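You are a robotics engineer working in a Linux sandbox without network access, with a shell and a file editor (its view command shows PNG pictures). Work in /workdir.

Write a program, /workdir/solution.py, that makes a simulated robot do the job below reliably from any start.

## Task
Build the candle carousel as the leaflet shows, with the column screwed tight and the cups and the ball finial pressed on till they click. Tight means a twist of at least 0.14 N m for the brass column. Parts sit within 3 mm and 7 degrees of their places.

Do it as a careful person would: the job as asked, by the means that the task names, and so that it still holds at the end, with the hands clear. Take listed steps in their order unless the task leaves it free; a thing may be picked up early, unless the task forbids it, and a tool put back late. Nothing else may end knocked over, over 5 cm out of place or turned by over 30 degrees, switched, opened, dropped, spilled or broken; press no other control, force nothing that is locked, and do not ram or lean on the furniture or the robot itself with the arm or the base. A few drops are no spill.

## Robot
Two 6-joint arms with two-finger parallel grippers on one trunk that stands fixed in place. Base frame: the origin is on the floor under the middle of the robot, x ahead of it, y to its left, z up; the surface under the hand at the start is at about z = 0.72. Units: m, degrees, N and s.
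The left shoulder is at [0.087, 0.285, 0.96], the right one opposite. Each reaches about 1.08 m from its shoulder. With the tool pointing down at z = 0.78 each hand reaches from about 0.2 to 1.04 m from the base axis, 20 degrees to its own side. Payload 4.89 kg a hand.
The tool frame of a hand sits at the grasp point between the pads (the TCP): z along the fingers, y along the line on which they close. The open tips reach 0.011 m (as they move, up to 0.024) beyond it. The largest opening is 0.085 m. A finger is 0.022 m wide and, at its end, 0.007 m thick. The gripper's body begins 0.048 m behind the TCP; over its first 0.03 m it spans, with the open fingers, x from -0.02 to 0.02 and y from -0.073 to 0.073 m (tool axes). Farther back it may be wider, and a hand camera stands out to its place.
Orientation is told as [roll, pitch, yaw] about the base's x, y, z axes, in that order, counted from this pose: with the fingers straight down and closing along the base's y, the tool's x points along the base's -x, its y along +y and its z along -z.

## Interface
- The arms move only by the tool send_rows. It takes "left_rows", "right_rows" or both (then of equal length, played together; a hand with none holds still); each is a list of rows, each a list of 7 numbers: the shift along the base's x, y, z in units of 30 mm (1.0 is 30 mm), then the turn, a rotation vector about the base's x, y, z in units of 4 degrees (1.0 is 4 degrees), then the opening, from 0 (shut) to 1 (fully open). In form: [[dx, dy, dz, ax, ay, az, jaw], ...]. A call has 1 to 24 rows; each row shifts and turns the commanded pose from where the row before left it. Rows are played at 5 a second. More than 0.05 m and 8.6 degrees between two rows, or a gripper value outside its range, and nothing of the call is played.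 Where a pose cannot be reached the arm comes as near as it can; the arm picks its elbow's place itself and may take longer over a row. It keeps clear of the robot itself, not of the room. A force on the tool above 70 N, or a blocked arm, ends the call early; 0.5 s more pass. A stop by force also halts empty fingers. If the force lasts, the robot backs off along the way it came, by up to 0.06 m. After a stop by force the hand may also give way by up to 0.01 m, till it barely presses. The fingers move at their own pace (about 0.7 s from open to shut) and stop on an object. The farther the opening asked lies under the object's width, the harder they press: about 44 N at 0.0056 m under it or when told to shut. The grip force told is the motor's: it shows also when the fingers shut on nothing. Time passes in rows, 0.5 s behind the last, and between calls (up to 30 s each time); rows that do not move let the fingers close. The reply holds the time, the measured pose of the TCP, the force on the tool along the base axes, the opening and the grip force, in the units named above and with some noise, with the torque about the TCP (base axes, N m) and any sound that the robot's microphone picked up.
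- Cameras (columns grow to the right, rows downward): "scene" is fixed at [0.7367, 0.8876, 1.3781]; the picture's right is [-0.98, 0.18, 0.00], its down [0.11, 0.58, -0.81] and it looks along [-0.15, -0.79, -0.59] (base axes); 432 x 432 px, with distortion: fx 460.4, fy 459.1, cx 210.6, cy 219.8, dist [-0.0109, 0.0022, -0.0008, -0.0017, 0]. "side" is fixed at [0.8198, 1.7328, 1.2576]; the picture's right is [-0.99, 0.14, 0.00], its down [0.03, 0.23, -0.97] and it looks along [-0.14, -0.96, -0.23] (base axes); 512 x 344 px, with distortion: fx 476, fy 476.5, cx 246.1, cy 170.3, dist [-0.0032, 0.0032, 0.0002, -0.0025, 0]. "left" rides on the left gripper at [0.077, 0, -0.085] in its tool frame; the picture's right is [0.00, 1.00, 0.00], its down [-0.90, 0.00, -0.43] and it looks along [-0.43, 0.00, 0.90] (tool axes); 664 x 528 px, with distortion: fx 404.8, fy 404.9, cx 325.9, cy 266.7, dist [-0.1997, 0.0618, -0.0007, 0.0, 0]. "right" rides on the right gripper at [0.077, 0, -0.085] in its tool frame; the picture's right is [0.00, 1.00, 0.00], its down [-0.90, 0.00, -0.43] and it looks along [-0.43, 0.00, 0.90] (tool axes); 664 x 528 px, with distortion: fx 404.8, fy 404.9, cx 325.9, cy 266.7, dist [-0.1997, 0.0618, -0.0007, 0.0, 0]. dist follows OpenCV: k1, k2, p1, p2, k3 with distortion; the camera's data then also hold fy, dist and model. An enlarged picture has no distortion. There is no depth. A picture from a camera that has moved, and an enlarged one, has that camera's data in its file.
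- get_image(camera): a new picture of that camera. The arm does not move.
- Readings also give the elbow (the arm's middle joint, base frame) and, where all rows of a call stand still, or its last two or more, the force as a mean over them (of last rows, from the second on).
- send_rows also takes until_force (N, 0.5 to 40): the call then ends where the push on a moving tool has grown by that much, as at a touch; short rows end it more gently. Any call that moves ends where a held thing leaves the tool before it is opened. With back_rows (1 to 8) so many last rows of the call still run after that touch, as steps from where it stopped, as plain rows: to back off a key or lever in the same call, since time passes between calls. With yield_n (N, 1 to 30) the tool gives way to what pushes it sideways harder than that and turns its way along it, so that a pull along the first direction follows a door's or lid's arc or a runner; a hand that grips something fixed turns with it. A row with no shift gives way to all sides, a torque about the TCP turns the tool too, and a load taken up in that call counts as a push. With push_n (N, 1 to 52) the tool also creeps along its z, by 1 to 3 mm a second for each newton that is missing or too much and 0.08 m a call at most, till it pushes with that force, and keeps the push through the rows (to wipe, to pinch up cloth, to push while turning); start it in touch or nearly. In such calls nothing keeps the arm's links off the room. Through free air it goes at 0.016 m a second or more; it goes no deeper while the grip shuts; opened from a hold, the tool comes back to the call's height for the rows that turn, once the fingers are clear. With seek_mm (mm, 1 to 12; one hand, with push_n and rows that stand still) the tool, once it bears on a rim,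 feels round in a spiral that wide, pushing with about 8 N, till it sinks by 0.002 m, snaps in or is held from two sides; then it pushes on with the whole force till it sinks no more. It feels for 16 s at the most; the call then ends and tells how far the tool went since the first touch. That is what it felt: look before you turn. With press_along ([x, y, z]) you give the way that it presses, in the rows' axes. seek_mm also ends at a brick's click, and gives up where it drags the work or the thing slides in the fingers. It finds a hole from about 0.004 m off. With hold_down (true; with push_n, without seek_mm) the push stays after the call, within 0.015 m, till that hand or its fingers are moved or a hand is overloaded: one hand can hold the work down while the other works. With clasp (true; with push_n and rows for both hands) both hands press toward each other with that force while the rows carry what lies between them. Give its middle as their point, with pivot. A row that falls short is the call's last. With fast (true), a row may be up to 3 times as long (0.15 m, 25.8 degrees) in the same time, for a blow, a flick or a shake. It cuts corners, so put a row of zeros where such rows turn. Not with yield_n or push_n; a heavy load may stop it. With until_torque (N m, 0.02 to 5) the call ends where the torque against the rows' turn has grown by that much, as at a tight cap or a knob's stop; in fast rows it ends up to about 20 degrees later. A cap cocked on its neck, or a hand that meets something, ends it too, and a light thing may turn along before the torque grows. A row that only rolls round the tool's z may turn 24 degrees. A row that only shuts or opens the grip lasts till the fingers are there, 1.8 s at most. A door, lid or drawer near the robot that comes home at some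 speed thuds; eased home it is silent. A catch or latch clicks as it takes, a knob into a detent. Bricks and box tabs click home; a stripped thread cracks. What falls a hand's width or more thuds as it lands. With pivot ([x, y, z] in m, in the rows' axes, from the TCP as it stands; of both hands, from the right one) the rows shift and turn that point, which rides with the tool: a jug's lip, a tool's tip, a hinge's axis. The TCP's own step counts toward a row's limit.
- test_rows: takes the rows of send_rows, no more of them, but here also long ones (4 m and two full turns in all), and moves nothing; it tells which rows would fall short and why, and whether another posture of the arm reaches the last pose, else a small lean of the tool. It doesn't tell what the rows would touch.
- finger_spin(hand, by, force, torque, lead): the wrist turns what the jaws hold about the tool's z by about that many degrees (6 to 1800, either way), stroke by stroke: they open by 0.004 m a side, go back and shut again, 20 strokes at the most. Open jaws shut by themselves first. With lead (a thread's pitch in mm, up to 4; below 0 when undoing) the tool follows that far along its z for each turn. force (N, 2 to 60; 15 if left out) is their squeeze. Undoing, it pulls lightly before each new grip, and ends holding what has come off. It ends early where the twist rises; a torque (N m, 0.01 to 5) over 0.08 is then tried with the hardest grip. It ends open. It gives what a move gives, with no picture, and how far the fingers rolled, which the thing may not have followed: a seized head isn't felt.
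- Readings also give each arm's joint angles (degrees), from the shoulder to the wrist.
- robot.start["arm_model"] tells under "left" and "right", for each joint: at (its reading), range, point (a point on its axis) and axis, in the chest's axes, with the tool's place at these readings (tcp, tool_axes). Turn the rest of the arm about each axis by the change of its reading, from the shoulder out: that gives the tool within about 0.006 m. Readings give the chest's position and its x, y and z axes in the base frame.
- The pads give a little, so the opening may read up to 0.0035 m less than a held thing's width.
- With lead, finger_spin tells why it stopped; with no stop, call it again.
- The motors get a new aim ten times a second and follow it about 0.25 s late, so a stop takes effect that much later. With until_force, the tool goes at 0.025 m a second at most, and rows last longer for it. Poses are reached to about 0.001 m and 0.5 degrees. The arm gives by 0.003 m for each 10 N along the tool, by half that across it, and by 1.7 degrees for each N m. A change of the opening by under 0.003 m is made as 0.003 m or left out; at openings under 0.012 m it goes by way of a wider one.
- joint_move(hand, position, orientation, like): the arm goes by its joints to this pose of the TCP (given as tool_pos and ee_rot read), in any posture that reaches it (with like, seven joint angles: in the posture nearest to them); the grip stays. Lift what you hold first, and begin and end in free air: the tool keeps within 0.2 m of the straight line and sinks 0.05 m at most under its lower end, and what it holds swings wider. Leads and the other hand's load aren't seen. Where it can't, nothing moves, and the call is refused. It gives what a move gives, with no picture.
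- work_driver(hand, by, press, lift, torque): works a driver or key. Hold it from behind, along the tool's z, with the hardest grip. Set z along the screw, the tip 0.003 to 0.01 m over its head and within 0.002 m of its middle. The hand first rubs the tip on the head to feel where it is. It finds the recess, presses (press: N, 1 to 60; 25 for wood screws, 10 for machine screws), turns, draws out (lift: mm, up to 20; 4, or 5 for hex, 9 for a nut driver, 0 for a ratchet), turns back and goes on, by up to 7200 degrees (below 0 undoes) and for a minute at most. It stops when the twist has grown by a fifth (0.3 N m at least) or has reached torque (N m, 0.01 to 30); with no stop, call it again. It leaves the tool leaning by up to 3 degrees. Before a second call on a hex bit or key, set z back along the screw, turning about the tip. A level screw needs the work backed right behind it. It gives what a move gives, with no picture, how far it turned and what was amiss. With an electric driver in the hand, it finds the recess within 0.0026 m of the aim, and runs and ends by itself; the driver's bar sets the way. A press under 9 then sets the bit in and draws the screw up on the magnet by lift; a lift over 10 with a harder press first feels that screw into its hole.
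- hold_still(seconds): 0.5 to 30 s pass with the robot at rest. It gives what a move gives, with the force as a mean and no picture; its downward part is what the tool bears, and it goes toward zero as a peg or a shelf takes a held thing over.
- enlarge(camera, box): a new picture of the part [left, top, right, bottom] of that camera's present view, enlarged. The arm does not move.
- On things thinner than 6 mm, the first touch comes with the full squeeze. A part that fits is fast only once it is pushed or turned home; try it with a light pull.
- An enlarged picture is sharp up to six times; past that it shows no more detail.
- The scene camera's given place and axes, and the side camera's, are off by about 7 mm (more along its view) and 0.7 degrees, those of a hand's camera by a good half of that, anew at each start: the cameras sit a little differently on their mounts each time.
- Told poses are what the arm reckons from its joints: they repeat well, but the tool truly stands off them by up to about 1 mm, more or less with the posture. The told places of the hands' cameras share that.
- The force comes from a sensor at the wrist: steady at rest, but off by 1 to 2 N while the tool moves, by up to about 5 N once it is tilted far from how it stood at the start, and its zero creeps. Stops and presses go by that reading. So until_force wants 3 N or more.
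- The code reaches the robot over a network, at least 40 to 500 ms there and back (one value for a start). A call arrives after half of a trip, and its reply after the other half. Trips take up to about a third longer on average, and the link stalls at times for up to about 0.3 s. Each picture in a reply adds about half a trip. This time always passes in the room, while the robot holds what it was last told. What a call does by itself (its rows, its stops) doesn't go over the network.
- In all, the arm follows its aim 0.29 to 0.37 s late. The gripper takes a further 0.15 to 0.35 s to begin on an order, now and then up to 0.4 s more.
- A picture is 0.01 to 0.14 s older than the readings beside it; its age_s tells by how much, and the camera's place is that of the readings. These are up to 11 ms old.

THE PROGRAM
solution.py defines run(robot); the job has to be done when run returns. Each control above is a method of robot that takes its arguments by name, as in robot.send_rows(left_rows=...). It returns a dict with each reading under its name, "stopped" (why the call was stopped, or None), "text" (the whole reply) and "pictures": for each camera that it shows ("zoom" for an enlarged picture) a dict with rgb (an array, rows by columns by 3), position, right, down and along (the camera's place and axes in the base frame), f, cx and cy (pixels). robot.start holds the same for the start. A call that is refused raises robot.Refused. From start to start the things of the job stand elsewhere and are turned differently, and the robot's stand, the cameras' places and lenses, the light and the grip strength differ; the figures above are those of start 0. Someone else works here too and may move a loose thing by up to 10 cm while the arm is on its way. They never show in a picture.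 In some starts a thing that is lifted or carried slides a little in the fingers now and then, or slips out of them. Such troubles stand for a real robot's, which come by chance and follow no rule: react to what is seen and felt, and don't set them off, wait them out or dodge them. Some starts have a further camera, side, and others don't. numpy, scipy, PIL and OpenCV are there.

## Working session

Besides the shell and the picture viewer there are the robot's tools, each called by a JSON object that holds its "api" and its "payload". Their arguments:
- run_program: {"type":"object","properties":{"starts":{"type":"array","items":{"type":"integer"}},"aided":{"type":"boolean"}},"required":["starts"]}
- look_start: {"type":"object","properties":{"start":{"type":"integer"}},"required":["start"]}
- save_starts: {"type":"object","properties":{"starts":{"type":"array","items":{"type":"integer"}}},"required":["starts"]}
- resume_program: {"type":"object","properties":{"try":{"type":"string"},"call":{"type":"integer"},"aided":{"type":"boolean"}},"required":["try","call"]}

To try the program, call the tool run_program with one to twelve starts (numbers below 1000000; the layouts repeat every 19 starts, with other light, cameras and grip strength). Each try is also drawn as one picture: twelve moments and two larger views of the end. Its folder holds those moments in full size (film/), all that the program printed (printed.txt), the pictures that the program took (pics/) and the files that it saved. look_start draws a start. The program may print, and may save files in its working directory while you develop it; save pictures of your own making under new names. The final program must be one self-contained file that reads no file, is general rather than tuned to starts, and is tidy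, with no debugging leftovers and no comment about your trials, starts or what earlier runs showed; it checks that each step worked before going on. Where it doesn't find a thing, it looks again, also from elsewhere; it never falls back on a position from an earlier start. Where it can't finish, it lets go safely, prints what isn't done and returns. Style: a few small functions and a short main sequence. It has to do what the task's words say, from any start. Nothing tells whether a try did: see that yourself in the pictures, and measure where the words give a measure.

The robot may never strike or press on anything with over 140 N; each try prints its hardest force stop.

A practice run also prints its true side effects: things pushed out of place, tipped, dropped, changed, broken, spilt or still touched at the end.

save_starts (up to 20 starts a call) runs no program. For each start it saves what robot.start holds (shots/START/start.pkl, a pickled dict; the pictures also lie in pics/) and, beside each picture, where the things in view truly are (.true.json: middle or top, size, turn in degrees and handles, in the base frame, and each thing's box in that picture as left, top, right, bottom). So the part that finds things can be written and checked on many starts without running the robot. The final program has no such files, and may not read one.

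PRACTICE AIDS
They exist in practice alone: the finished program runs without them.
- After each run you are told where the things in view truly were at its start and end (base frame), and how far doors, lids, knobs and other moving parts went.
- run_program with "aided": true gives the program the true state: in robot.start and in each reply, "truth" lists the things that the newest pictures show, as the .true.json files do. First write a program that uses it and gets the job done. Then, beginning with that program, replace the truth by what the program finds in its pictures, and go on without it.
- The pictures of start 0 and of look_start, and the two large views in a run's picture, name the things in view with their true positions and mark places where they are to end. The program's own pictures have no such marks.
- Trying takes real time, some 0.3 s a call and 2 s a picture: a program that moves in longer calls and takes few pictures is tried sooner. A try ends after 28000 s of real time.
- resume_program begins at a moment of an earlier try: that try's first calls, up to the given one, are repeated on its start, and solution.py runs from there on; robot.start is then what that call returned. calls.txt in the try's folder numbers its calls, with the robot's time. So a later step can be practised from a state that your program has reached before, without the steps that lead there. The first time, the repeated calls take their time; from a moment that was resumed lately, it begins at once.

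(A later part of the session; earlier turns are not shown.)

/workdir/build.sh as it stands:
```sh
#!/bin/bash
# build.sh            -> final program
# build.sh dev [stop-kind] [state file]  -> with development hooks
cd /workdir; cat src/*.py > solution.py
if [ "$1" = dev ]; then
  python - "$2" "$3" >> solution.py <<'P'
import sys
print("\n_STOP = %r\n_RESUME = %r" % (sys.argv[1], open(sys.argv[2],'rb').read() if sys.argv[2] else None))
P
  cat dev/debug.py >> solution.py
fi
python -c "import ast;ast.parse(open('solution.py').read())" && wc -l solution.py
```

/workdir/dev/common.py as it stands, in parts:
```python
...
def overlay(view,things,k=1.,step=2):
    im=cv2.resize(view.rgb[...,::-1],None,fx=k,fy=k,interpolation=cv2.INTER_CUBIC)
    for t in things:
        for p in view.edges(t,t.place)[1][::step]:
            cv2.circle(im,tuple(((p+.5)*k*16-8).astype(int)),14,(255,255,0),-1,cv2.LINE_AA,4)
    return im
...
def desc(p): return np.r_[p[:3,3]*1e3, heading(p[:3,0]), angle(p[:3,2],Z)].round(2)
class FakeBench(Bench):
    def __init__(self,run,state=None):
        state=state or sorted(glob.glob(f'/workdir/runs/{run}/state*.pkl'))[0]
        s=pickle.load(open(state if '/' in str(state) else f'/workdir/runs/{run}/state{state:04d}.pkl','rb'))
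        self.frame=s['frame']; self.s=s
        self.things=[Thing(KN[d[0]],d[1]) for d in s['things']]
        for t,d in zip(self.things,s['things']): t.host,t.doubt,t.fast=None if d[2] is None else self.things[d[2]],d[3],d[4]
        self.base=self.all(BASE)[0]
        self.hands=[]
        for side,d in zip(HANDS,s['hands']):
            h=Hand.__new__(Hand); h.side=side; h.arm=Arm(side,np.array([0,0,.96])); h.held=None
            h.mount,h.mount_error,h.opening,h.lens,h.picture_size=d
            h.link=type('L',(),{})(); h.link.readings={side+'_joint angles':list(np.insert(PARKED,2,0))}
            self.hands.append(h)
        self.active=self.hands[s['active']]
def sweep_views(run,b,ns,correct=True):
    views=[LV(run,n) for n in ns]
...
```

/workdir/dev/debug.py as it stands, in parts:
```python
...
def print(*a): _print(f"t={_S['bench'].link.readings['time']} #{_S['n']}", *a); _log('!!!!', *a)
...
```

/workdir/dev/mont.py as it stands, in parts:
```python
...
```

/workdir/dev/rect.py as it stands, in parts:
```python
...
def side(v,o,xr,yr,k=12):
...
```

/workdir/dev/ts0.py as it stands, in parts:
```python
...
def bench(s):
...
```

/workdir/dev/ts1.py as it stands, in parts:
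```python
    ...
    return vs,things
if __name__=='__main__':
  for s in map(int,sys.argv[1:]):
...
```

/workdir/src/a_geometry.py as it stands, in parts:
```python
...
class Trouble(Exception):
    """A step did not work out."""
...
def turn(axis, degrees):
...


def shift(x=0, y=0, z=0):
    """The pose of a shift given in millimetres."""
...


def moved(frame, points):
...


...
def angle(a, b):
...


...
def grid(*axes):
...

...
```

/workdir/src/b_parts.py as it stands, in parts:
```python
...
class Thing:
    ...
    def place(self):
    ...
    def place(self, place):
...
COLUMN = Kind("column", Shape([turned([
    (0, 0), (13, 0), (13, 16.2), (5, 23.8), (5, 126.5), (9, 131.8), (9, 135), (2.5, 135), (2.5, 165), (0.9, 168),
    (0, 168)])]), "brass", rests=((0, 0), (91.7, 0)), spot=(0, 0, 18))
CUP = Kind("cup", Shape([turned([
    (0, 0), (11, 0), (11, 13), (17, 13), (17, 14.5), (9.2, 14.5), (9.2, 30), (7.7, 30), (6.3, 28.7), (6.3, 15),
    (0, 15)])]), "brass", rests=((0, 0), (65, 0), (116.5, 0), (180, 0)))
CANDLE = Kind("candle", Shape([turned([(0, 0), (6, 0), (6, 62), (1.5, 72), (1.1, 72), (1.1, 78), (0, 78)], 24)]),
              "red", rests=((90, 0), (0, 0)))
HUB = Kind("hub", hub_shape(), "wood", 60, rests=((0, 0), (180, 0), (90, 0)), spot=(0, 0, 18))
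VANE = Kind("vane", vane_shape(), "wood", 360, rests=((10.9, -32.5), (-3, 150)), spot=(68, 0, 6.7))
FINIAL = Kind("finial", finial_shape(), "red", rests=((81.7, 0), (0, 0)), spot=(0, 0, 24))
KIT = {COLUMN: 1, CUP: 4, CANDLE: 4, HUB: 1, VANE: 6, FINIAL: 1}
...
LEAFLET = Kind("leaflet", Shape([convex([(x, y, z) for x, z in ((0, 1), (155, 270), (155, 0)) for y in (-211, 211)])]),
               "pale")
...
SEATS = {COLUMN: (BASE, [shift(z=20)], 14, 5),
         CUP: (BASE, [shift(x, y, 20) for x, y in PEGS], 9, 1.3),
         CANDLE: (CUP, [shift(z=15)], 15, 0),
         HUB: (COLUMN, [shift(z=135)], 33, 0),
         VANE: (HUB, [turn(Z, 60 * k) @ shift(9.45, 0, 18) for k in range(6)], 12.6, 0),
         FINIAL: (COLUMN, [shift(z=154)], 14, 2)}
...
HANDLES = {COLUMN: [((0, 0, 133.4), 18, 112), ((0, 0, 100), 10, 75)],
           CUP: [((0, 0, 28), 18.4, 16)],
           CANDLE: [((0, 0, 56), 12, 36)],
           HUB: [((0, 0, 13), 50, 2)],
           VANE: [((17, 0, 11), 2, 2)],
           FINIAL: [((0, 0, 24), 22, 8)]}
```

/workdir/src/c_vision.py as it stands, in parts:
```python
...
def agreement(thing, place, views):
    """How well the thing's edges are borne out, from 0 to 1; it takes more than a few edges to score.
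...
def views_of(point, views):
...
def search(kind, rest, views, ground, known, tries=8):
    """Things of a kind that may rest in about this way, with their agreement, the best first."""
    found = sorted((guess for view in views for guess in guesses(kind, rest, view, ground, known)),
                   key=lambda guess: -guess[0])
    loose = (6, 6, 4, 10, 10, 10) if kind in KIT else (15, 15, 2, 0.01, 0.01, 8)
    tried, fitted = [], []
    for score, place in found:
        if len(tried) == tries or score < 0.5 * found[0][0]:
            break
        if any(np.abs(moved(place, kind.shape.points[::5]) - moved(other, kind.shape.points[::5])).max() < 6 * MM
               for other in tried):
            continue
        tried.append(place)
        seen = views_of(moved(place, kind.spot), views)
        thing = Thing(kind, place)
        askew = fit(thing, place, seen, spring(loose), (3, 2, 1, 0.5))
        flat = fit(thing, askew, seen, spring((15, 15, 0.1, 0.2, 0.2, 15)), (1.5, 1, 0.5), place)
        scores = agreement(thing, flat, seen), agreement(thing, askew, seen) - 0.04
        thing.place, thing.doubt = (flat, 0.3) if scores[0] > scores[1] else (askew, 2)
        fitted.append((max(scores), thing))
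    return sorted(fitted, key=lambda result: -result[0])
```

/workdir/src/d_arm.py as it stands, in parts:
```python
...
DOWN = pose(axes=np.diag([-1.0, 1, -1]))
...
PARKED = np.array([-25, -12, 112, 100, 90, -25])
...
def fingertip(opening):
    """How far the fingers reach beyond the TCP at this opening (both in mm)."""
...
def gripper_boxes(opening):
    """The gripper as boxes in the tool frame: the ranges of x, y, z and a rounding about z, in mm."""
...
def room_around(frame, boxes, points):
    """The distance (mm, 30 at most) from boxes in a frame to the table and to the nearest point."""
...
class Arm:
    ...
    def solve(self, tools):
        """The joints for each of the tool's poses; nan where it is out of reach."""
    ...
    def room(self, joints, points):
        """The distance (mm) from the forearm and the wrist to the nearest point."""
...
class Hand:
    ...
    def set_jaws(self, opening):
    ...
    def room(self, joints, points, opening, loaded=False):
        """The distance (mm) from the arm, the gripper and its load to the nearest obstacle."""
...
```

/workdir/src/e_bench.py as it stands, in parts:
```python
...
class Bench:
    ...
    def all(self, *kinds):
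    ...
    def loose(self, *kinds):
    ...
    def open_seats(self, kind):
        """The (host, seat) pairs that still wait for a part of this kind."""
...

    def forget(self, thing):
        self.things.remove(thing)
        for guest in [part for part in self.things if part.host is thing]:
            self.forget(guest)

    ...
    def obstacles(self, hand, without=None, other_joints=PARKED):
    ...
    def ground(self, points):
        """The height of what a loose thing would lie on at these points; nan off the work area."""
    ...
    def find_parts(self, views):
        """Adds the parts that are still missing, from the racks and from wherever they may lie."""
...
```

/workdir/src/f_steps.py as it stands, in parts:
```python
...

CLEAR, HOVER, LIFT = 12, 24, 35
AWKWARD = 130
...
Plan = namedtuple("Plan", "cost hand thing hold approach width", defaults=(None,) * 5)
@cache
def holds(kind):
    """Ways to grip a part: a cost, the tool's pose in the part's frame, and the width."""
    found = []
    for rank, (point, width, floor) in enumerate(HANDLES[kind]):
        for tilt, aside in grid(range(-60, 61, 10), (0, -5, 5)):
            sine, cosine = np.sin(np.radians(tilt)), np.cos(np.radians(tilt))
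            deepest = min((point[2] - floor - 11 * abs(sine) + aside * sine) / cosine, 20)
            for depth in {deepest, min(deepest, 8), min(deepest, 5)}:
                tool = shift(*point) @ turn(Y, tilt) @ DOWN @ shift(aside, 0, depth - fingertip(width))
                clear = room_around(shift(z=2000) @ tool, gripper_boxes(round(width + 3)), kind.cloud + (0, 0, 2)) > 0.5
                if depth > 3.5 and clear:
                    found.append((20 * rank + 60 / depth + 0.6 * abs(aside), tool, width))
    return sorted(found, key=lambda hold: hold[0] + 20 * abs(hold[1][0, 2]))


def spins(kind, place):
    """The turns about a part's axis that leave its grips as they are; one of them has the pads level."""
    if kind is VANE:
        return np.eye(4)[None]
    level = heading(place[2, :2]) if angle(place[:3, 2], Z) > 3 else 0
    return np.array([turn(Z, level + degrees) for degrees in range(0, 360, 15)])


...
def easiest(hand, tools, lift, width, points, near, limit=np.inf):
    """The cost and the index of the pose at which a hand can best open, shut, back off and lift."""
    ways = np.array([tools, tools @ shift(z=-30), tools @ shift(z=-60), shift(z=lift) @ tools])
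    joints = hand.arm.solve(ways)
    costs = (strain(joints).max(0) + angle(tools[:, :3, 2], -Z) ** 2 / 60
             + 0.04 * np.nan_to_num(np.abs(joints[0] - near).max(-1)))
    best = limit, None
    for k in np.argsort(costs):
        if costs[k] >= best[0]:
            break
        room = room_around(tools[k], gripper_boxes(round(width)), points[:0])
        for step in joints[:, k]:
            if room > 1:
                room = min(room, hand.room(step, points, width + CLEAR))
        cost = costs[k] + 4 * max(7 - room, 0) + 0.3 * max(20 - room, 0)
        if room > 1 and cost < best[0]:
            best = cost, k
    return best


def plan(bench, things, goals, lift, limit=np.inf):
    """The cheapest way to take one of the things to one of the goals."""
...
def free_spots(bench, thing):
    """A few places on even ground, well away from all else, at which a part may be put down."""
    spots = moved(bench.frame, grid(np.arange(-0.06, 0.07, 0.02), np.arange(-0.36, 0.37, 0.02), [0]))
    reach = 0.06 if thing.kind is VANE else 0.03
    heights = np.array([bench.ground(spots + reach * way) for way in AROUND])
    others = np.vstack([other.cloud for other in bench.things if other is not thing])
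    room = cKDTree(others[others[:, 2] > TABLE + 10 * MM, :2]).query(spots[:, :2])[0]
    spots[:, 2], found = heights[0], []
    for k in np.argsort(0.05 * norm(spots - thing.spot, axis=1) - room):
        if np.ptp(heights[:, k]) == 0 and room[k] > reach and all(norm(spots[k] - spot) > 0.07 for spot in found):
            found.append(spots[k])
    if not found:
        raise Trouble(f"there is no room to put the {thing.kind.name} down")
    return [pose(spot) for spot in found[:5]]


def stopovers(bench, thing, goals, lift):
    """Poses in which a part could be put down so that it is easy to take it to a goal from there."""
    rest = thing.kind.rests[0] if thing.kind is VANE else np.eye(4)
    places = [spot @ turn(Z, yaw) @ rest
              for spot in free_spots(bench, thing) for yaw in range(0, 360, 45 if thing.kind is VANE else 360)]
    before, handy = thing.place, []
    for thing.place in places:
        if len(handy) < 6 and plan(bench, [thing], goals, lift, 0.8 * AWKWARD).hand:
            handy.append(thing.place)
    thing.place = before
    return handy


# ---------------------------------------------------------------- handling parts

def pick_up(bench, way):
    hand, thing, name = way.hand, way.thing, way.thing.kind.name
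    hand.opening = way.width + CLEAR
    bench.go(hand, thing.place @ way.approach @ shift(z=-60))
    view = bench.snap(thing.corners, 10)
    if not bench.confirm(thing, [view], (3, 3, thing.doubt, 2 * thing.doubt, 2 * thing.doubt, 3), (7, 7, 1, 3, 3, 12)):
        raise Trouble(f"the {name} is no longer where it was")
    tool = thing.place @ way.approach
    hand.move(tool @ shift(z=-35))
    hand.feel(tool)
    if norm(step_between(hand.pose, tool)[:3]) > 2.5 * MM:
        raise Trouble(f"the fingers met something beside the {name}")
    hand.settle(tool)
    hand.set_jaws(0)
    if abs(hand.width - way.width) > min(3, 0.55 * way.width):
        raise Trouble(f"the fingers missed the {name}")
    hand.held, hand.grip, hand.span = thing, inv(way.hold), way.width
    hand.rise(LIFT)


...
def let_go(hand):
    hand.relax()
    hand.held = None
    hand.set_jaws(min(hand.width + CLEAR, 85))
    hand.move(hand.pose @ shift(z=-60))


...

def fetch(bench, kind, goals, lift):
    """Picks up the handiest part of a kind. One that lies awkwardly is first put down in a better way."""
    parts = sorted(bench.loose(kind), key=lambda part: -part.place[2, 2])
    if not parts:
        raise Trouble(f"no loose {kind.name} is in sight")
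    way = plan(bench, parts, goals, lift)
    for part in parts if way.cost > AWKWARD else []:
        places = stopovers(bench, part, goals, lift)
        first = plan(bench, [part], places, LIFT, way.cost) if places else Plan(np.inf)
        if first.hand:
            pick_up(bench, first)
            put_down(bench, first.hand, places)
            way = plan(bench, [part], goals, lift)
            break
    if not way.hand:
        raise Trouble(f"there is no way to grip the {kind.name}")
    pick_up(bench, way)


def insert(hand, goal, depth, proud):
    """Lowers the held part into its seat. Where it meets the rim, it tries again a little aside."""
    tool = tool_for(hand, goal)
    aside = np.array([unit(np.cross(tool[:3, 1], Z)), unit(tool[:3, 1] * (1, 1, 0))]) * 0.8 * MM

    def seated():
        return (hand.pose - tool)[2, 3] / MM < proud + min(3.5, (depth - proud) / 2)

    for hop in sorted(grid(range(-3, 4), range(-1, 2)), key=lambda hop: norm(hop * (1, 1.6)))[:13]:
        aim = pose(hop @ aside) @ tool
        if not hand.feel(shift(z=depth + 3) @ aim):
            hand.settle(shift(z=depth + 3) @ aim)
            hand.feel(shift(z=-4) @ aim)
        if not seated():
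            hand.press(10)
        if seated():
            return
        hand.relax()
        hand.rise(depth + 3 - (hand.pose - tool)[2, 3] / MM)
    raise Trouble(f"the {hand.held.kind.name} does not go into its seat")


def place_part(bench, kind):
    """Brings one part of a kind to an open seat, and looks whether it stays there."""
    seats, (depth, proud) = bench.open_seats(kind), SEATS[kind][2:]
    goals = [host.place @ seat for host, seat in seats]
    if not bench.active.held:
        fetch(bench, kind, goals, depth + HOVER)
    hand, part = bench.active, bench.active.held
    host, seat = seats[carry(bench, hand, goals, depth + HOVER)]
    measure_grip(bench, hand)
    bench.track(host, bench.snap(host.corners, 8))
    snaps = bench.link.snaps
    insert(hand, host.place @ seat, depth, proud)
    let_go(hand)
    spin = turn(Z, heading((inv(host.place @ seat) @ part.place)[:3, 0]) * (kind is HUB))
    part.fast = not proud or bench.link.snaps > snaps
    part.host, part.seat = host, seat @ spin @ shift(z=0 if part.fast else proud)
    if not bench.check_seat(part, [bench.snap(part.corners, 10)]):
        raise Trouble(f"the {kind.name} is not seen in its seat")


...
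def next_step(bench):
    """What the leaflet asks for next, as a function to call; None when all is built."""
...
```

```bash
cd /workdir && cat > /tmp/a.py <<'E'
exec(open('/workdir/dev/common.py').read())
b=FakeBench('015_start1')
for kind in KIT:
    if kind is FINIAL: break
    for p in b.loose(kind): p.host,p.seat=b.open_seats(kind)[0]
f=b.all(FINIAL)[0]; print(desc(f.place),f.spot)
goal=[h.place@s for h,s in b.open_seats(FINIAL)][0]
for hand in b.hands:
  pts=b.obstacles(hand,f)
  for c,hold,w in holds(FINIAL):
    a=easiest(hand,f.place@spins(FINIAL,f.place)@hold,LIFT,w,pts,PARKED)
    e=easiest(hand,goal@spins(FINIAL,goal)@hold,38,w,pts,PARKED)
    if hand is b.hands[0]: print(hand.side,round(c),'tilt',round(np.degrees(np.arcsin(hold[0,2]))),(hold[:3,3]*1e3).round(1),np.round(a[0]),np.round(e[0]))
E
OMP_NUM_THREADS=1 python /tmp/a.py
```

```text
[586.76 153.26 723.1  -80.35  74.1 ] [0.584 0.13  0.73 ]
left 4 tilt 0 [ 0.   0.  32.1] inf inf
left 7 tilt 0 [ 5.   0.  32.1] inf inf
left 7 tilt 0 [-5.   0.  32.1] inf inf
left 8 tilt 0 [ 0.   0.  40.1] inf 14.0
left 4 tilt 10 [-1.7  0.  33.6] inf inf
left 4 tilt -10 [ 1.7  0.  33.6] inf inf
left 7 tilt 10 [ 3.4  0.  33.6] inf inf
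left 7 tilt -10 [-3.4  0.  33.6] inf inf
left 10 tilt 0 [ 5.   0.  40.1] inf 14.0
left 10 tilt 0 [-5.   0.  40.1] inf 14.0
left 7 tilt 10 [-6.8  0.  33.6] inf inf
left 7 tilt -10 [ 6.8  0.  33.6] inf inf
left 8 tilt 10 [-2.8  0.  39.8] inf 17.0
left 8 tilt -10 [ 2.8  0.  39.8] inf 17.0
left 5 tilt 20 [-3.8  0.  34.4] inf 35.0
left 5 tilt -20 [ 3.8  0.  34.4] inf 36.0
left 12 tilt 0 [ 0.   0.  43.1] inf 6.0
left 7 tilt 20 [ 1.5  0.  34.4] inf inf
left 7 tilt -20 [-1.5  0.  34.4] inf inf
left 10 tilt 10 [ 2.1  0.  40.7] inf 14.0
left 10 tilt 10 [-7.7  0.  39. ] inf 17.0
left 10 tilt -10 [ 7.7  0.  39. ] inf 17.0
left 10 tilt -10 [-2.1  0.  40.7] inf 14.0
left 8 tilt 20 [-5.5  0.  39.1] inf 25.0
left 8 tilt -20 [ 5.5  0.  39.1] inf 26.0
left 5 tilt 30 [-6.   0.  34.4] inf 41.0
left 5 tilt -30 [ 6.   0.  34.4] inf 41.0
left 15 tilt 0 [ 5.   0.  43.1] inf 6.0
left 15 tilt 0 [-5.   0.  43.1] inf 6.0
left 8 tilt 20 [-9.1  0.  34.4] inf inf
left 8 tilt -20 [ 9.1  0.  34.4] inf inf
left 12 tilt 10 [-3.3  0.  42.8] inf 7.0
left 12 tilt -10 [ 3.3  0.  42.8] inf 8.0
left 7 tilt 30 [-0.2  0.  34.4] inf 46.0
left 7 tilt -30 [ 0.2  0.  34.4] inf 46.0
left 10 tilt 20 [-0.8  0.  40.8] inf 17.0
left 10 tilt 20 [-10.2   0.   37.4] inf 25.0
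left 10 tilt -20 [10.2  0.  37.4] inf 26.0
left 10 tilt -20 [ 0.8  0.  40.8] inf 17.0
left 8 tilt 30 [-8.   0.  37.9] inf 38.0
left 8 tilt -30 [ 8.   0.  37.9] inf 39.0
left 5 tilt 40 [-8.   0.  33.5] inf 49.0
left 5 tilt -40 [ 8.   0.  33.5] inf 49.0
left 15 tilt 10 [ 1.6  0.  43.7] inf 7.0
left 15 tilt 10 [-8.2  0.  41.9] inf 7.0
left 15 tilt -10 [ 8.2  0.  41.9] inf 8.0
left 15 tilt -10 [-1.6  0.  43.7] inf 7.0
left 12 tilt 20 [-6.5  0.  41.9] inf 12.0
left 12 tilt -20 [ 6.5  0.  41.9] inf 13.0
left 9 tilt 30 [-11.8   0.   34.4] inf 43.0
left 9 tilt -30 [11.8  0.  34.4] inf 45.0
left 7 tilt 40 [-1.5  0.  33.5] inf 58.0
left 7 tilt -40 [ 1.5  0.  33.5] inf 59.0
left 8 tilt 40 [-10.3   0.   36.3] inf 49.0
left 8 tilt -40 [10.3  0.  36.3] inf 49.0
left 5 tilt 50 [-9.4  0.  31.9] inf 64.0
left 5 tilt -50 [ 9.4  0.  31.9] inf 64.0
left 10 tilt 30 [-3.7  0.  40.4] inf 21.0
left 10 tilt 30 [-12.4   0.   35.4] inf 38.0
left 10 tilt -30 [12.4  0.  35.4] inf 39.0
left 10 tilt -30 [ 3.7  0.  40.4] inf 21.0
left 6 tilt 50 [-1.6  0.  31.9] inf 66.0
left 6 tilt -50 [ 1.6  0.  31.9] inf 66.0
left 15 tilt 20 [-1.8  0.  43.6] inf 12.0
left 15 tilt 20 [-11.2   0.   40.2] inf 12.0
left 15 tilt -20 [11.2  0.  40.2] inf 13.0
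left 15 tilt -20 [ 1.8  0.  43.6] inf 13.0
left 5 tilt 60 [-9.6  0.  29.6] inf 90.0
left 5 tilt -60 [ 9.6  0.  29.6] inf 91.0
left 12 tilt 30 [-9.5  0.  40.5] inf 25.0
left 12 tilt -30 [ 9.5  0.  40.5] inf 26.0
left 8 tilt 50 [-12.3   0.   34.3] inf 62.0
left 8 tilt -50 [12.3  0.  34.3] inf 62.0
left 6 tilt 60 [-1.   0.  30.4] inf 80.0
left 6 tilt -60 [ 1.   0.  30.4] inf 79.0
left 10 tilt 40 [-6.5  0.  39.5] inf 33.0
left 10 tilt -40 [ 6.5  0.  39.5] inf 33.0
left 11 tilt 40 [-14.5   0.   33.5] inf 53.0
left 11 tilt -40 [14.5  0.  33.5] inf 54.0
left 8 tilt 60 [-13.9   0.   32. ] inf 81.0
left 8 tilt -60 [13.9  0.  32. ] inf 82.0
left 12 tilt 40 [-12.3   0.   38.6] inf 43.0
left 12 tilt -40 [12.3  0.  38.6] inf 44.0
left 15 tilt 30 [-5.2  0.  43. ] inf 21.0
left 15 tilt 30 [-13.9   0.   38. ] inf 25.0
left 15 tilt -30 [13.9  0.  38. ] inf 26.0
left 15 tilt -30 [ 5.2  0.  43. ] inf 21.0
left 10 tilt 50 [-9.1  0.  38.2] inf 49.0
left 10 tilt -50 [ 9.1  0.  38.2] inf 49.0
left 12 tilt 50 [-14.6   0.   36.3] inf 62.0
left 12 tilt -50 [14.6  0.  36.3] inf 63.0
left 10 tilt 60 [-11.4   0.   36.4] inf 72.0
left 10 tilt -60 [11.4  0.  36.4] inf 73.0
left 15 tilt 40 [-8.4  0.  41.8] inf 33.0
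left 15 tilt 40 [-16.1   0.   35.4] inf 43.0
left 15 tilt -40 [16.1  0.  35.4] inf 44.0
left 15 tilt -40 [ 8.4  0.  41.8] inf 33.0
left 13 tilt 50 [-17.2   0.   31.9] inf 69.0
left 13 tilt -50 [17.2  0.  31.9] inf 69.0
left 12 tilt 60 [-16.5   0.   33.5] inf 81.0
left 12 tilt -60 [16.5  0.  33.5] inf 82.0
left 15 tilt 50 [-11.4   0.   40.1] inf 48.0
left 15 tilt 50 [-17.8   0.   32.4] inf 65.0
left 15 tilt -50 [17.8  0.  32.4] inf 66.0
left 15 tilt -50 [11.4  0.  40.1] inf 48.0
left 15 tilt 60 [-14.    0.   37.9] inf 67.0
left 15 tilt -60 [14.   0.  37.9] inf 68.0
left 17 tilt 60 [-19.6   0.   29.6] inf 90.0
left 17 tilt -60 [19.6  0.  29.6] inf 92.0
```

```bash
cd /workdir && cat > /tmp/a.py <<'E'
exec(open('/workdir/dev/common.py').read())
b=FakeBench('015_start1')
f=b.all(FINIAL)[0]; print(desc(f.place),f.spot, f.place[:3,2])
for hand in b.hands:
  pts=b.obstacles(hand,f)
  for c,hold,w in holds(FINIAL):
    tilt=round(np.degrees(np.arcsin(hold[0,2])))
    if c<13 or abs(tilt)<40: continue
    tools=f.place@spins(FINIAL,f.place)@hold
    j=hand.arm.solve(tools)
    r=[room_around(t,gripper_boxes(22),pts[:0]) for t in tools]
    k=int(np.argmax(r))
    print(hand.side,round(c),tilt,(hold[:3,3]*1e3).round(1),'best room',round(r[k],1),'tt',round(angle(tools[k,:3,2],-Z)),j[k].round(), hand.room(j[k],pts,34) if np.isfinite(j[k][0]) else None)
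E
OMP_NUM_THREADS=1 python /tmp/a.py
```

```text
[586.76 153.26 723.1  -80.35  74.1 ] [0.584 0.13  0.73 ] [-0.134 -0.952  0.274]
left 15 40 [-8.4  0.  41.8] best room -3.4 tt 34 [ 30.  45.  94. 125. 121. -65.] -2.725744908026119
left 15 40 [-16.1   0.   35.4] best room 2.2 tt 34 [ 29.  44.  95. 125. 122. -65.] 2.880052517213585
left 15 -40 [16.1  0.  35.4] best room 2.2 tt 34 [ 29.  44.  95. 125. 122. 115.] 0.6531406572544398
left 15 -40 [ 8.4  0.  41.8] best room -3.4 tt 34 [ 30.  45.  94. 125. 121. 115.] -2.7257449080259875
left 13 50 [-17.2   0.   31.9] best room 1.9 tt 24 [ 25.  41.  99. 132. 113. -71.] 2.690557757056453
left 13 -50 [17.2  0.  31.9] best room 1.9 tt 24 [ 25.  41.  99. 132. 113. 109.] 2.6905577570564816
left 15 50 [-11.4   0.   40.1] best room -1.4 tt 24 [ 26.  41.  99. 132. 113. -70.] -0.6403289890949964
left 15 50 [-17.8   0.   32.4] best room 2.7 tt 24 [ 25.  40.  99. 132. 113. -71.] 3.442322439585155
left 15 -50 [17.8  0.  32.4] best room 2.7 tt 24 [ 25.  40.  99. 132. 113. 109.] 3.4423224395850553
left 15 -50 [11.4  0.  40.1] best room -1.4 tt 24 [ 26.  41.  99. 132. 113. 110.] -0.6403289890949821
left 15 60 [-14.    0.   37.9] best room 0.9 tt 14 [ 22.  39. 102. 137. 104. -75.] 1.7586253015253774
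left 15 -60 [14.   0.  37.9] best room 0.9 tt 14 [ 22.  39. 102. 137. 104. 105.] 1.7586253015255195
left 17 60 [-19.6   0.   29.6] best room 4.1 tt 14 [ 22.  38. 103. 138. 104. -76.] 4.885431163847674
left 17 -60 [19.6  0.  29.6] best room 4.1 tt 14 [ 22.  38. 103. 138. 104. 104.] 4.885431163847787
right 15 40 [-8.4  0.  41.8] best room -3.4 tt 34 [ 27.  49.  98. 168.  63. 130.] -2.7257449080262255
right 15 40 [-16.1   0.   35.4] best room 2.2 tt 34 [ 27.  49.  97. 167.  63. 130.] 2.8800525172138087
right 15 -40 [16.1  0.  35.4] best room 2.2 tt 34 [ 27.  49.  97. 167.  63. -50.] 0.653140657254454
right 15 -40 [ 8.4  0.  41.8] best room -3.4 tt 34 [ 27.  49.  98. 168.  63. -50.] -2.7257449080262184
right 13 50 [-17.2   0.   31.9] best room 1.9 tt 24 [ 30.  48.  92. 155.  71. 131.] 2.6905577570562436
right 13 -50 [17.2  0.  31.9] best room 1.9 tt 24 [ 30.  48.  92. 155.  71. -49.] 2.690557757056478
right 15 50 [-11.4   0.   40.1] best room -1.4 tt 24 [ 29.  48.  93. 156.  71. 130.] -0.6403289890949893
right 15 50 [-17.8   0.   32.4] best room 2.7 tt 24 [ 30.  48.  92. 155.  71. 131.] 3.442322439584821
right 15 -50 [17.8  0.  32.4] best room 2.7 tt 24 [ 30.  48.  92. 155.  71. -49.] 3.442322439584828
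right 15 -50 [11.4  0.  40.1] best room -1.4 tt 24 [ 29.  48.  93. 156.  71. -50.] -0.6403289890949821
right 15 60 [-14.    0.   37.9] best room 0.9 tt 14 [ 32.  48.  87. 144.  79. 131.] 1.7586253015255018
right 15 -60 [14.   0.  37.9] best room 0.9 tt 14 [ 32.  48.  87. 144.  79. -49.] 1.7586253015256261
right 17 60 [-19.6   0.   29.6] best room 4.1 tt 14 [ 33.  49.  85. 143.  79. 132.] 4.885431163847883
right 17 -60 [19.6  0.  29.6] best room 4.1 tt 14 [ 33.  49.  85. 143.  79. -48.] 4.885431163847798
```

```bash
cd /workdir && python - <<'E'
p='src/c_vision.py'; s=open(p).read()
s=s.replace('''        scores = agreement(thing, flat, seen), agreement(thing, askew, seen) - 0.04
''','''        level = np.ptp(ground(moved(flat, kind.cloud))) == 0
        scores = agreement(thing, flat, seen), agreement(thing, askew, seen) - (0.12 if level else 0.02)
''')
open(p,'w').write(s)
p='src/f_steps.py'; s=open(p).read()
old=s[s.index('def fetch('):s.index('def insert(')]
new='''def move_over(bench, part, goals, lift, limit=np.inf):
    """Puts a part down where it is easier to take, if the cost of that is within the limit; tells if it did."""
    places = stopovers(bench, part, goals, lift)
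    way = plan(bench, [part], places, LIFT, limit) if places else Plan(limit)
    if way.hand:
        pick_up(bench, way)
        put_down(bench, way.hand, places)
    return bool(way.hand)


def fetch(bench, kind, goals, lift):
    """Picks up the handiest part of a kind; those that the fan will cover go first.
    One that lies awkwardly is first put down in a better way."""
    parts = sorted(bench.loose(kind), key=lambda part: -part.place[2, 2])
    if not parts:
        raise Trouble(f"no loose {kind.name} is in sight")
    for choice in [part for part in parts if kind is VANE and bench.under_fan(part.spot)], parts:
        way = plan(bench, choice, goals, lift)
        for part in choice if way.cost > AWKWARD else []:
            if move_over(bench, part, goals, lift, way.cost):
                way = plan(bench, [part], goals, lift)
                break
        if way.hand:
            return pick_up(bench, way)
    raise Trouble(f"there is no way to grip the {kind.name}")


def clear_finial(bench):
    """Stands the finial aside if it lies where the fan would be in the hand's way."""
    goals = [host.place @ seat for host, seat in bench.open_seats(FINIAL)]
    for finial in bench.loose(FINIAL):
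        if bench.under_fan(finial.spot):
            move_over(bench, finial, goals, SEATS[FINIAL][2] + HOVER)


'''
s=s.replace(old,new)
s=s.replace('''    if not bench.active.held:
        fetch(bench, kind, goals, depth + HOVER)
''','''    if not bench.active.held:
        if kind is HUB:
            clear_finial(bench)
        fetch(bench, kind, goals, depth + HOVER)
''')
s=s.replace('''        if np.ptp(heights[:, k]) == 0 and room[k] > reach and all(norm(spots[k] - spot) > 0.07 for spot in found):
''','''        if (np.ptp(heights[:, k]) == 0 and room[k] > reach and not bench.under_fan(spots[k])
                and all(norm(spots[k] - spot) > 0.07 for spot in found)):
''')
open(p,'w').write(s)
p='src/e_bench.py'; s=open(p).read()
s=s.replace('''    def forget(self, thing):''','''    def under_fan(self, point):
        """Tells whether a hand that reaches for this point would come close to the fitted vanes."""
        return norm((point - self.base.spot)[:2]) < 0.21

    def forget(self, thing):''')
open(p,'w').write(s)
E
cat > dev/tp.py <<'E'
exec(open('/workdir/dev/common.py').read())
import time
OUT=[]
def pick_up(b,way):
    p=way.thing; tilt=angle(p.place[:3,2],Z); lean=angle(way.hold[:3,1],way.approach[:3,1]); tt=angle((p.place@way.approach)[:3,2],-Z)
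    OUT.append(f"{p.kind.name[:3]}{'' if tilt<5 else '/%d'%tilt}:{way.hand.side[0]}{way.cost:.0f}"+(f" t{tt:.0f}h{angle(way.hold[:3,2],-Z):.0f}l{lean:.0f}" if tilt>5 else ''))
    h=b.active=way.hand; h.held,h.grip,h.span=p,inv(way.hold),way.width
    h.link.readings[h.side+'_joint angles']=list(np.insert(h.arm.solve(p.place@way.approach),2,0))
def _carry(b,hand,goals,lift):
    tools=np.vstack([g@spins(hand.held.kind,g) for g in goals])@inv(hand.grip)
    _,k=easiest(hand,tools,lift,hand.span,b.obstacles(hand),hand.joints)
    hand.link.readings[hand.side+'_joint angles']=list(np.insert(hand.arm.solve(tools[k]),2,0))
    return k*len(goals)//len(tools)
def put_down(b,hand,places):
    hand.held.place=places[_carry(b,hand,places,LIFT)]; hand.held=None; OUT[-1]+=' >'
def simulate(run):
    """Plans the whole job offline from the first state of a run."""
    b=FakeBench(run); OUT.clear()
    while True:
        step=next_step(b)
        if not step: break
        if step.func is make_fast:
            p=step.args[1]; p.fast=True; p.seat=p.seat@shift(z=-SEATS[p.kind][3]); continue
        kind=step.args[1]; seats=b.open_seats(kind); goals=[h.place@s for h,s in seats]; lift=SEATS[kind][2]+HOVER
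        t=time.process_time()
        try:
            if kind is HUB: clear_finial(b)
            fetch(b,kind,goals,lift)
        except Trouble as e: OUT.append(f'TROUBLE {e}'); break
        h=b.active; p=h.held; p.host,p.seat=seats[_carry(b,h,goals,lift)]; p.seat=p.seat@shift(z=SEATS[kind][3]); h.held=None
        if time.process_time()-t>5: OUT[-1]+=f' [{time.process_time()-t:.0f}s]'
    print(run,'; '.join(OUT),flush=True)
if __name__=='__main__':
    for run in sys.argv[1:]: simulate(run)
E
OMP_NUM_THREADS=1 python dev/tp.py 015_start1 015_start3; ./build.sh dev none
```

```text
015_start1 col:l7; cup:l11; cup:l12; cup:l13; cup:l26; can:l12; can:l12; can:l22; can:l26; fin/74:l93 t34h40l0 >; hub:l14; van:l35; van:l39; van:l42; van:l40; van:l45; van/34:r82 t17h0l20; fin:l31
015_start3 col:l7; cup:l11; cup:l12; cup:l12; cup:l17; can:l12; can:l16; can:l22; can:l25; hub/9:l17 t0h10l0; van/50:l116 t32h30l30; van:l38; van:l41; van:l45; van/34:l75 t17h0l20; van/34:r103 t22h10l10; TROUBLE there is no way to grip the finial
1649 solution.py
```

```bash
cd /workdir && cat > /tmp/a.py <<'E'
exec(open('/workdir/dev/common.py').read())
b=FakeBench('015_start3'); b.things=[t for t in b.things if t.kind is not FINIAL]
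views=sweep_views('015_start3',b,range(1,6)); b.find_parts(views)
f=b.all(FINIAL)[0]; print(desc(f.place),f.spot, f.place[:3,2],f.doubt)
for kind in (COLUMN,CUP,CANDLE):
    for p in b.loose(kind): p.host,p.seat=b.open_seats(kind)[0]
print('leaflet',desc(b.all(LEAFLET)[0].place), moved(inv(b.all(LEAFLET)[0].place),f.spot))
for hand in b.hands:
  pts=b.obstacles(hand,f)
  for c,hold,w in holds(FINIAL):
    tilt=round(np.degrees(np.arcsin(hold[0,2])))
    tools=f.place@spins(FINIAL,f.place)@hold
    j=hand.arm.solve(tools)
    r=[room_around(t,gripper_boxes(22),pts[:0]) for t in tools]
    k=int(np.argmax(r))
    if r[k]>1: print(hand.side,round(c),tilt,(hold[:3,3]*1e3).round(1),'best room',round(r[k],1),'tt',round(angle(tools[k,:3,2],-Z)),j[k].round(), [(t.kind.name,round(hand.room(j[k],t.cloud,34))) for t in b.things if t is not f and hand.room(j[k],t.cloud,34)<r[k]-1] if np.isfinite(j[k][0]) else None)
ims=[overlay(v,[f],1.4) for v in views_of(f.spot,views)]
cv2.imwrite('v/a.jpg',np.hstack(ims[:2]))
E
OMP_NUM_THREADS=1 python /tmp/a.py
```

```text
[ 818.26 -137.58  730.2    -1.29   91.37] [ 0.794 -0.136  0.73 ] [-0.998  0.055 -0.024] 2
leaflet [ 608.5  -348.83  720.    -45.21    0.  ] [-0.02   0.282  0.01 ]
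left 15 30 [-13.9   0.   38. ] best room 2.0 tt 61 [  37.   76.   62.  194.  119. -162.] [('base', 0), ('parts tray', 1), ('candle', -22), ('candle', 0), ('candle', 0), ('column', 0), ('cup', 0), ('cup', 0), ('vane', -1)]
left 15 40 [-16.1   0.   35.4] best room 1.8 tt 51 [  35.   71.   63.  181.  115. -158.] [('parts tray', 0), ('candle', -8), ('candle', 0), ('column', -12), ('cup', 0)]
left 13 50 [-17.2   0.   31.9] best room 1.3 tt 41 [  34.   68.   62.  167.  110. -156.] [('parts tray', 0), ('candle', 0), ('column', -29), ('cup', 0)]
left 13 -50 [17.2  0.  31.9] best room 1.3 tt 41 [ 34.  68.  62. 167. 110.  24.] [('base', 0), ('parts tray', 0), ('candle', 0), ('column', -29)]
left 15 50 [-17.8   0.   32.4] best room 1.9 tt 41 [  34.   68.   62.  167.  110. -156.] [('parts tray', 0), ('candle', 0), ('column', -28), ('cup', 0)]
left 15 -50 [17.8  0.  32.4] best room 1.9 tt 41 [ 34.  68.  62. 167. 110.  24.] [('base', 0), ('parts tray', 0), ('candle', 0), ('column', -28), ('cup', 1)]
left 17 60 [-19.6   0.   29.6] best room 2.8 tt 31 [  33.   67.   57.  152.  105. -154.] [('parts tray', 0), ('candle', 0), ('column', -15)]
left 17 -60 [19.6  0.  29.6] best room 2.8 tt 31 [ 33.  67.  57. 152. 105.  26.] [('parts tray', 0), ('candle', 0), ('column', -15)]
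right 15 30 [-13.9   0.   38. ] best room 2.0 tt 61 [nan nan nan nan nan nan] None
right 15 40 [-16.1   0.   35.4] best room 1.8 tt 51 [  16.   59.   96.  205.  105. -168.] [('parts tray', 0), ('candle', -25), ('candle', 0), ('column', -12), ('cup', 0)]
right 13 50 [-17.2   0.   31.9] best room 1.3 tt 41 [  15.   55.   95.  190.  102. -166.] [('parts tray', 0), ('candle', -16), ('candle', 0), ('column', -29), ('cup', 0)]
right 13 -50 [17.2  0.  31.9] best room 1.3 tt 41 [ 15.  55.  95. 190. 102.  14.] [('base', 0), ('parts tray', 0), ('candle', -16), ('candle', 0), ('column', -29)]
right 15 50 [-17.8   0.   32.4] best room 1.9 tt 41 [  15.   55.   95.  190.  102. -166.] [('parts tray', 0), ('candle', -15), ('candle', 0), ('column', -28), ('cup', 0)]
right 15 -50 [17.8  0.  32.4] best room 1.9 tt 41 [ 15.  55.  95. 190. 102.  14.] [('base', 0), ('parts tray', 0), ('candle', -15), ('candle', 0), ('column', -28), ('cup', 1)]
right 17 60 [-19.6   0.   29.6] best room 2.8 tt 31 [  14.   52.   91.  174.   99. -165.] [('parts tray', 0), ('candle', 0), ('column', -29)]
right 17 -60 [19.6  0.  29.6] best room 2.8 tt 31 [ 14.  52.  91. 174.  99.  15.] [('parts tray', 0), ('candle', 0), ('column', -29)]
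```

View /workdir/v/a.jpg

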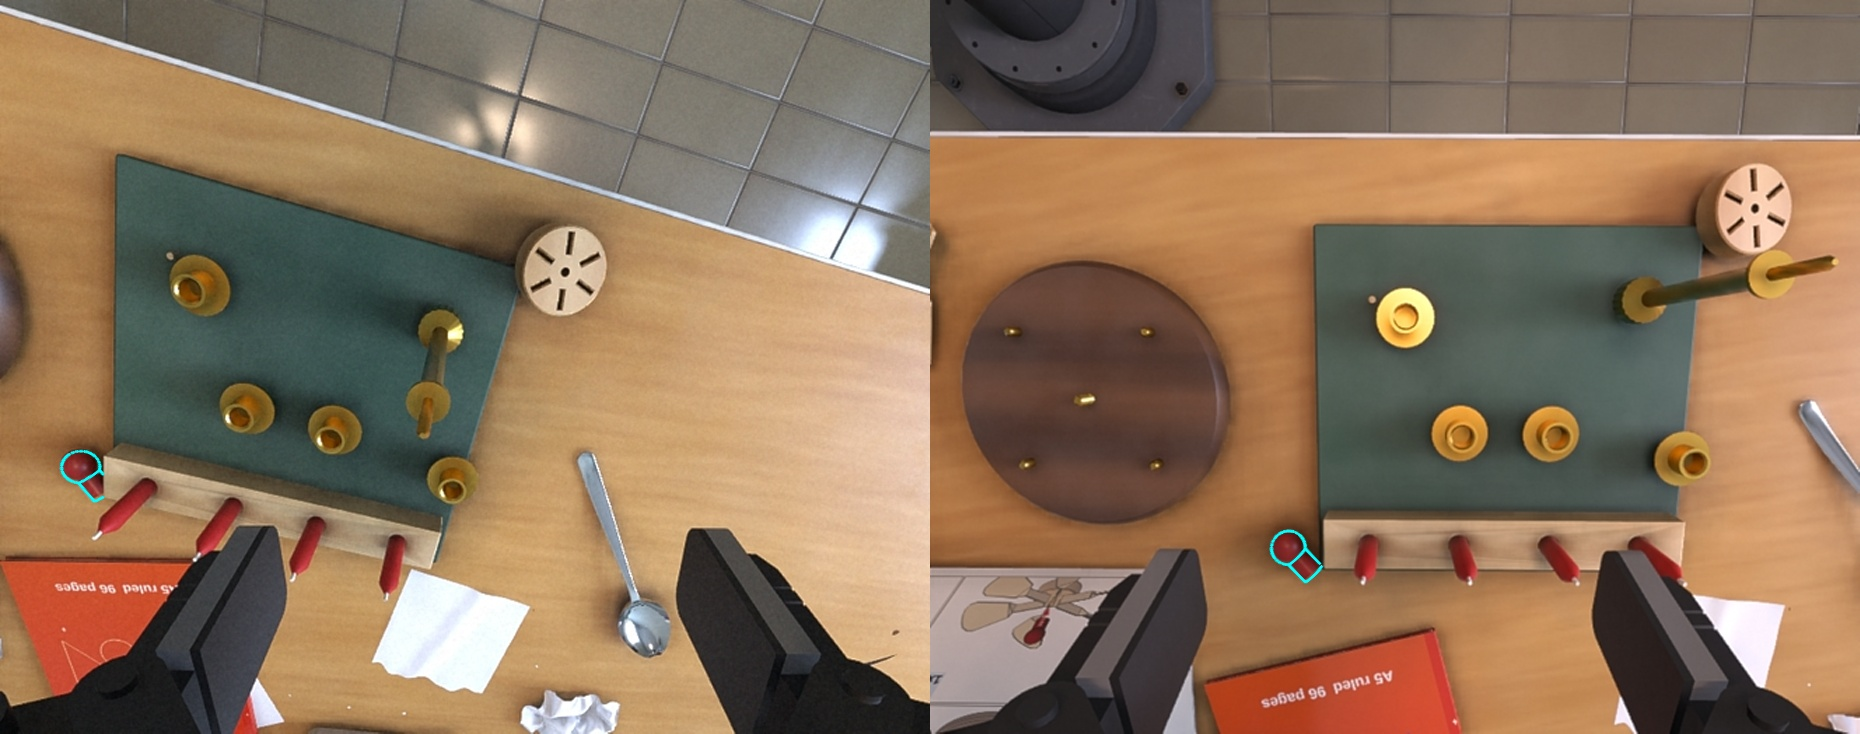

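```bash
cd /workdir && python - <<'E'
p='src/f_steps.py'; s=open(p).read()
old=s[s.index('@cache\ndef holds('):s.index('def spins(')]
new='''def agape(width):
    """How far the fingers are opened round a part of this width."""
    return max(width + 8, 14)


@cache
def holds(kind):
    """Ways to grip a part: a cost, the tool's pose in the part's frame, and the width."""
    found = []
    for rank, (point, width, floor) in enumerate(HANDLES[kind]):
        for tilt, aside in grid(range(-100, 101, 10), (0, -6, 6)):
            sine, cosine = np.sin(np.radians(tilt)), np.cos(np.radians(tilt))
            depths = [depth for depth in range(3, 21)
                      if point[2] - depth * cosine - 11 * abs(sine) + aside * sine >= floor]
            for depth in {3, 5, 8, *depths[-1:]}.intersection(depths):
                tool = shift(*point) @ turn(Y, tilt) @ DOWN @ shift(aside, 0, depth - fingertip(width))
                if room_around(shift(z=2000) @ tool, gripper_boxes(round(width + 3)), kind.cloud + (0, 0, 2)) > 0.5:
                    found.append((20 * rank + 20 * (depth < 4) + 60 / depth + 0.6 * abs(aside), tool, width))
    return sorted(found, key=lambda hold: hold[0] - 20 * hold[1][2, 2] ** 2)


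'''
s=s.replace(old,new)
s=s.replace('CLEAR, HOVER, LIFT = 12, 24, 35','HOVER, LIFT = 24, 35')
s=s.replace('width + CLEAR))','agape(width)))').replace('hand.opening = way.width + CLEAR','hand.opening = agape(way.width)').replace('hand.set_jaws(min(hand.width + CLEAR, 85))','hand.set_jaws(min(agape(hand.width + 2), 85))')
old=s[s.index('def stopovers('):s.index('# ---------------------------------------------------------------- handling parts')]
new='''def stopovers(bench, thing, rest, goals, lift):
    """Poses in which a part could be put to rest so that it is easy to take it to a goal from there."""
    yaws = range(0, 360, 45) if rest[2, 2] < 1 else [0]
    places = [spot @ turn(Z, yaw) @ rest for spot in free_spots(bench, thing) for yaw in yaws]
    before, handy = thing.place, []
    for thing.place in places:
        if len(handy) < 6 and plan(bench, [thing], goals, lift, 0.85 * AWKWARD).hand:
            handy.append(thing.place)
    thing.place = before
    return handy


'''
s=s.replace(old,new)
old=s[s.index('def move_over('):s.index('def fetch(')]
new='''def move_over(bench, part, goals, lift, limit=np.inf):
    """Puts a part down where it is easier to take, if the cost of that is within the limit; tells if it did."""
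    for rest in sorted((rest for rest in part.kind.rests if rest[2, 2] > -0.1), key=lambda rest: -rest[2, 2]):
        places = stopovers(bench, part, rest, goals, lift)
        way = plan(bench, [part], places, LIFT, limit) if places else Plan(limit)
        if way.hand:
            pick_up(bench, way)
            put_down(bench, way.hand, places)
            return True
    return False


'''
s=s.replace(old,new)
open(p,'w').write(s)
E
grep -n CLEAR src/*.py; python - <<'E'
s=open('/workdir/dev/tp.py').read()
s=s.replace("    b=FakeBench(run); OUT.clear()\n","""    b=FakeBench(run); OUT.clear()
    if os.environ.get('FRESH'):
        b.things=[t for t in b.things if t.kind not in KIT]; n=b.s['views']-10; b.find_parts(sweep_views(run,b,range(n,n+5)))
""")
open('/workdir/dev/tp.py','w').write(s)
E
(FRESH=1 OMP_NUM_THREADS=1 python dev/tp.py 015_start1 015_start2 &  FRESH=1 OMP_NUM_THREADS=1 python dev/tp.py 015_start3; wait)
```

```text
015_start1 col:l7; cup:l11; cup:l13; cup:l13; cup:l25; can:l12; can:l12; can:l22; can:l26; fin/81:l96 t42h40l0 >; hub:l16 [8s]; van:l35; van:l39; van:l43; van:l44; van:l42; van/34:r83 t17h0l20; fin:l31
015_start3 col:l7; cup:l11; cup:l12; cup:l12; cup:l17; can:l12; can:l16; can:l22; can:l25; fin/91:l64 t11h80l0 >; hub/9:l17 t0h10l0 [18s]; van/50:l115 t32h30l30; van:l38; van:l41; van:l45; van/34:l76 t22h10l10; van/37:r91 t25h10l10; fin/81:l120 t32h50l0
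015_start2 col:l14; cup:l12; cup:l11; cup:l13; cup:l15; can:l7; can:l7; can:l10; can:l11; fin/81:l80 t15h80l0 >; hub:l18 [16s]; van:l40; van/30:l56 t21h0l10; van:l43; van:l44; van:l42; van/37:l83 t21h0l20; fin/81:l105 t42h40l0
```

```bash
cd /workdir && ./build.sh dev none
```

```text
1655 solution.py
```

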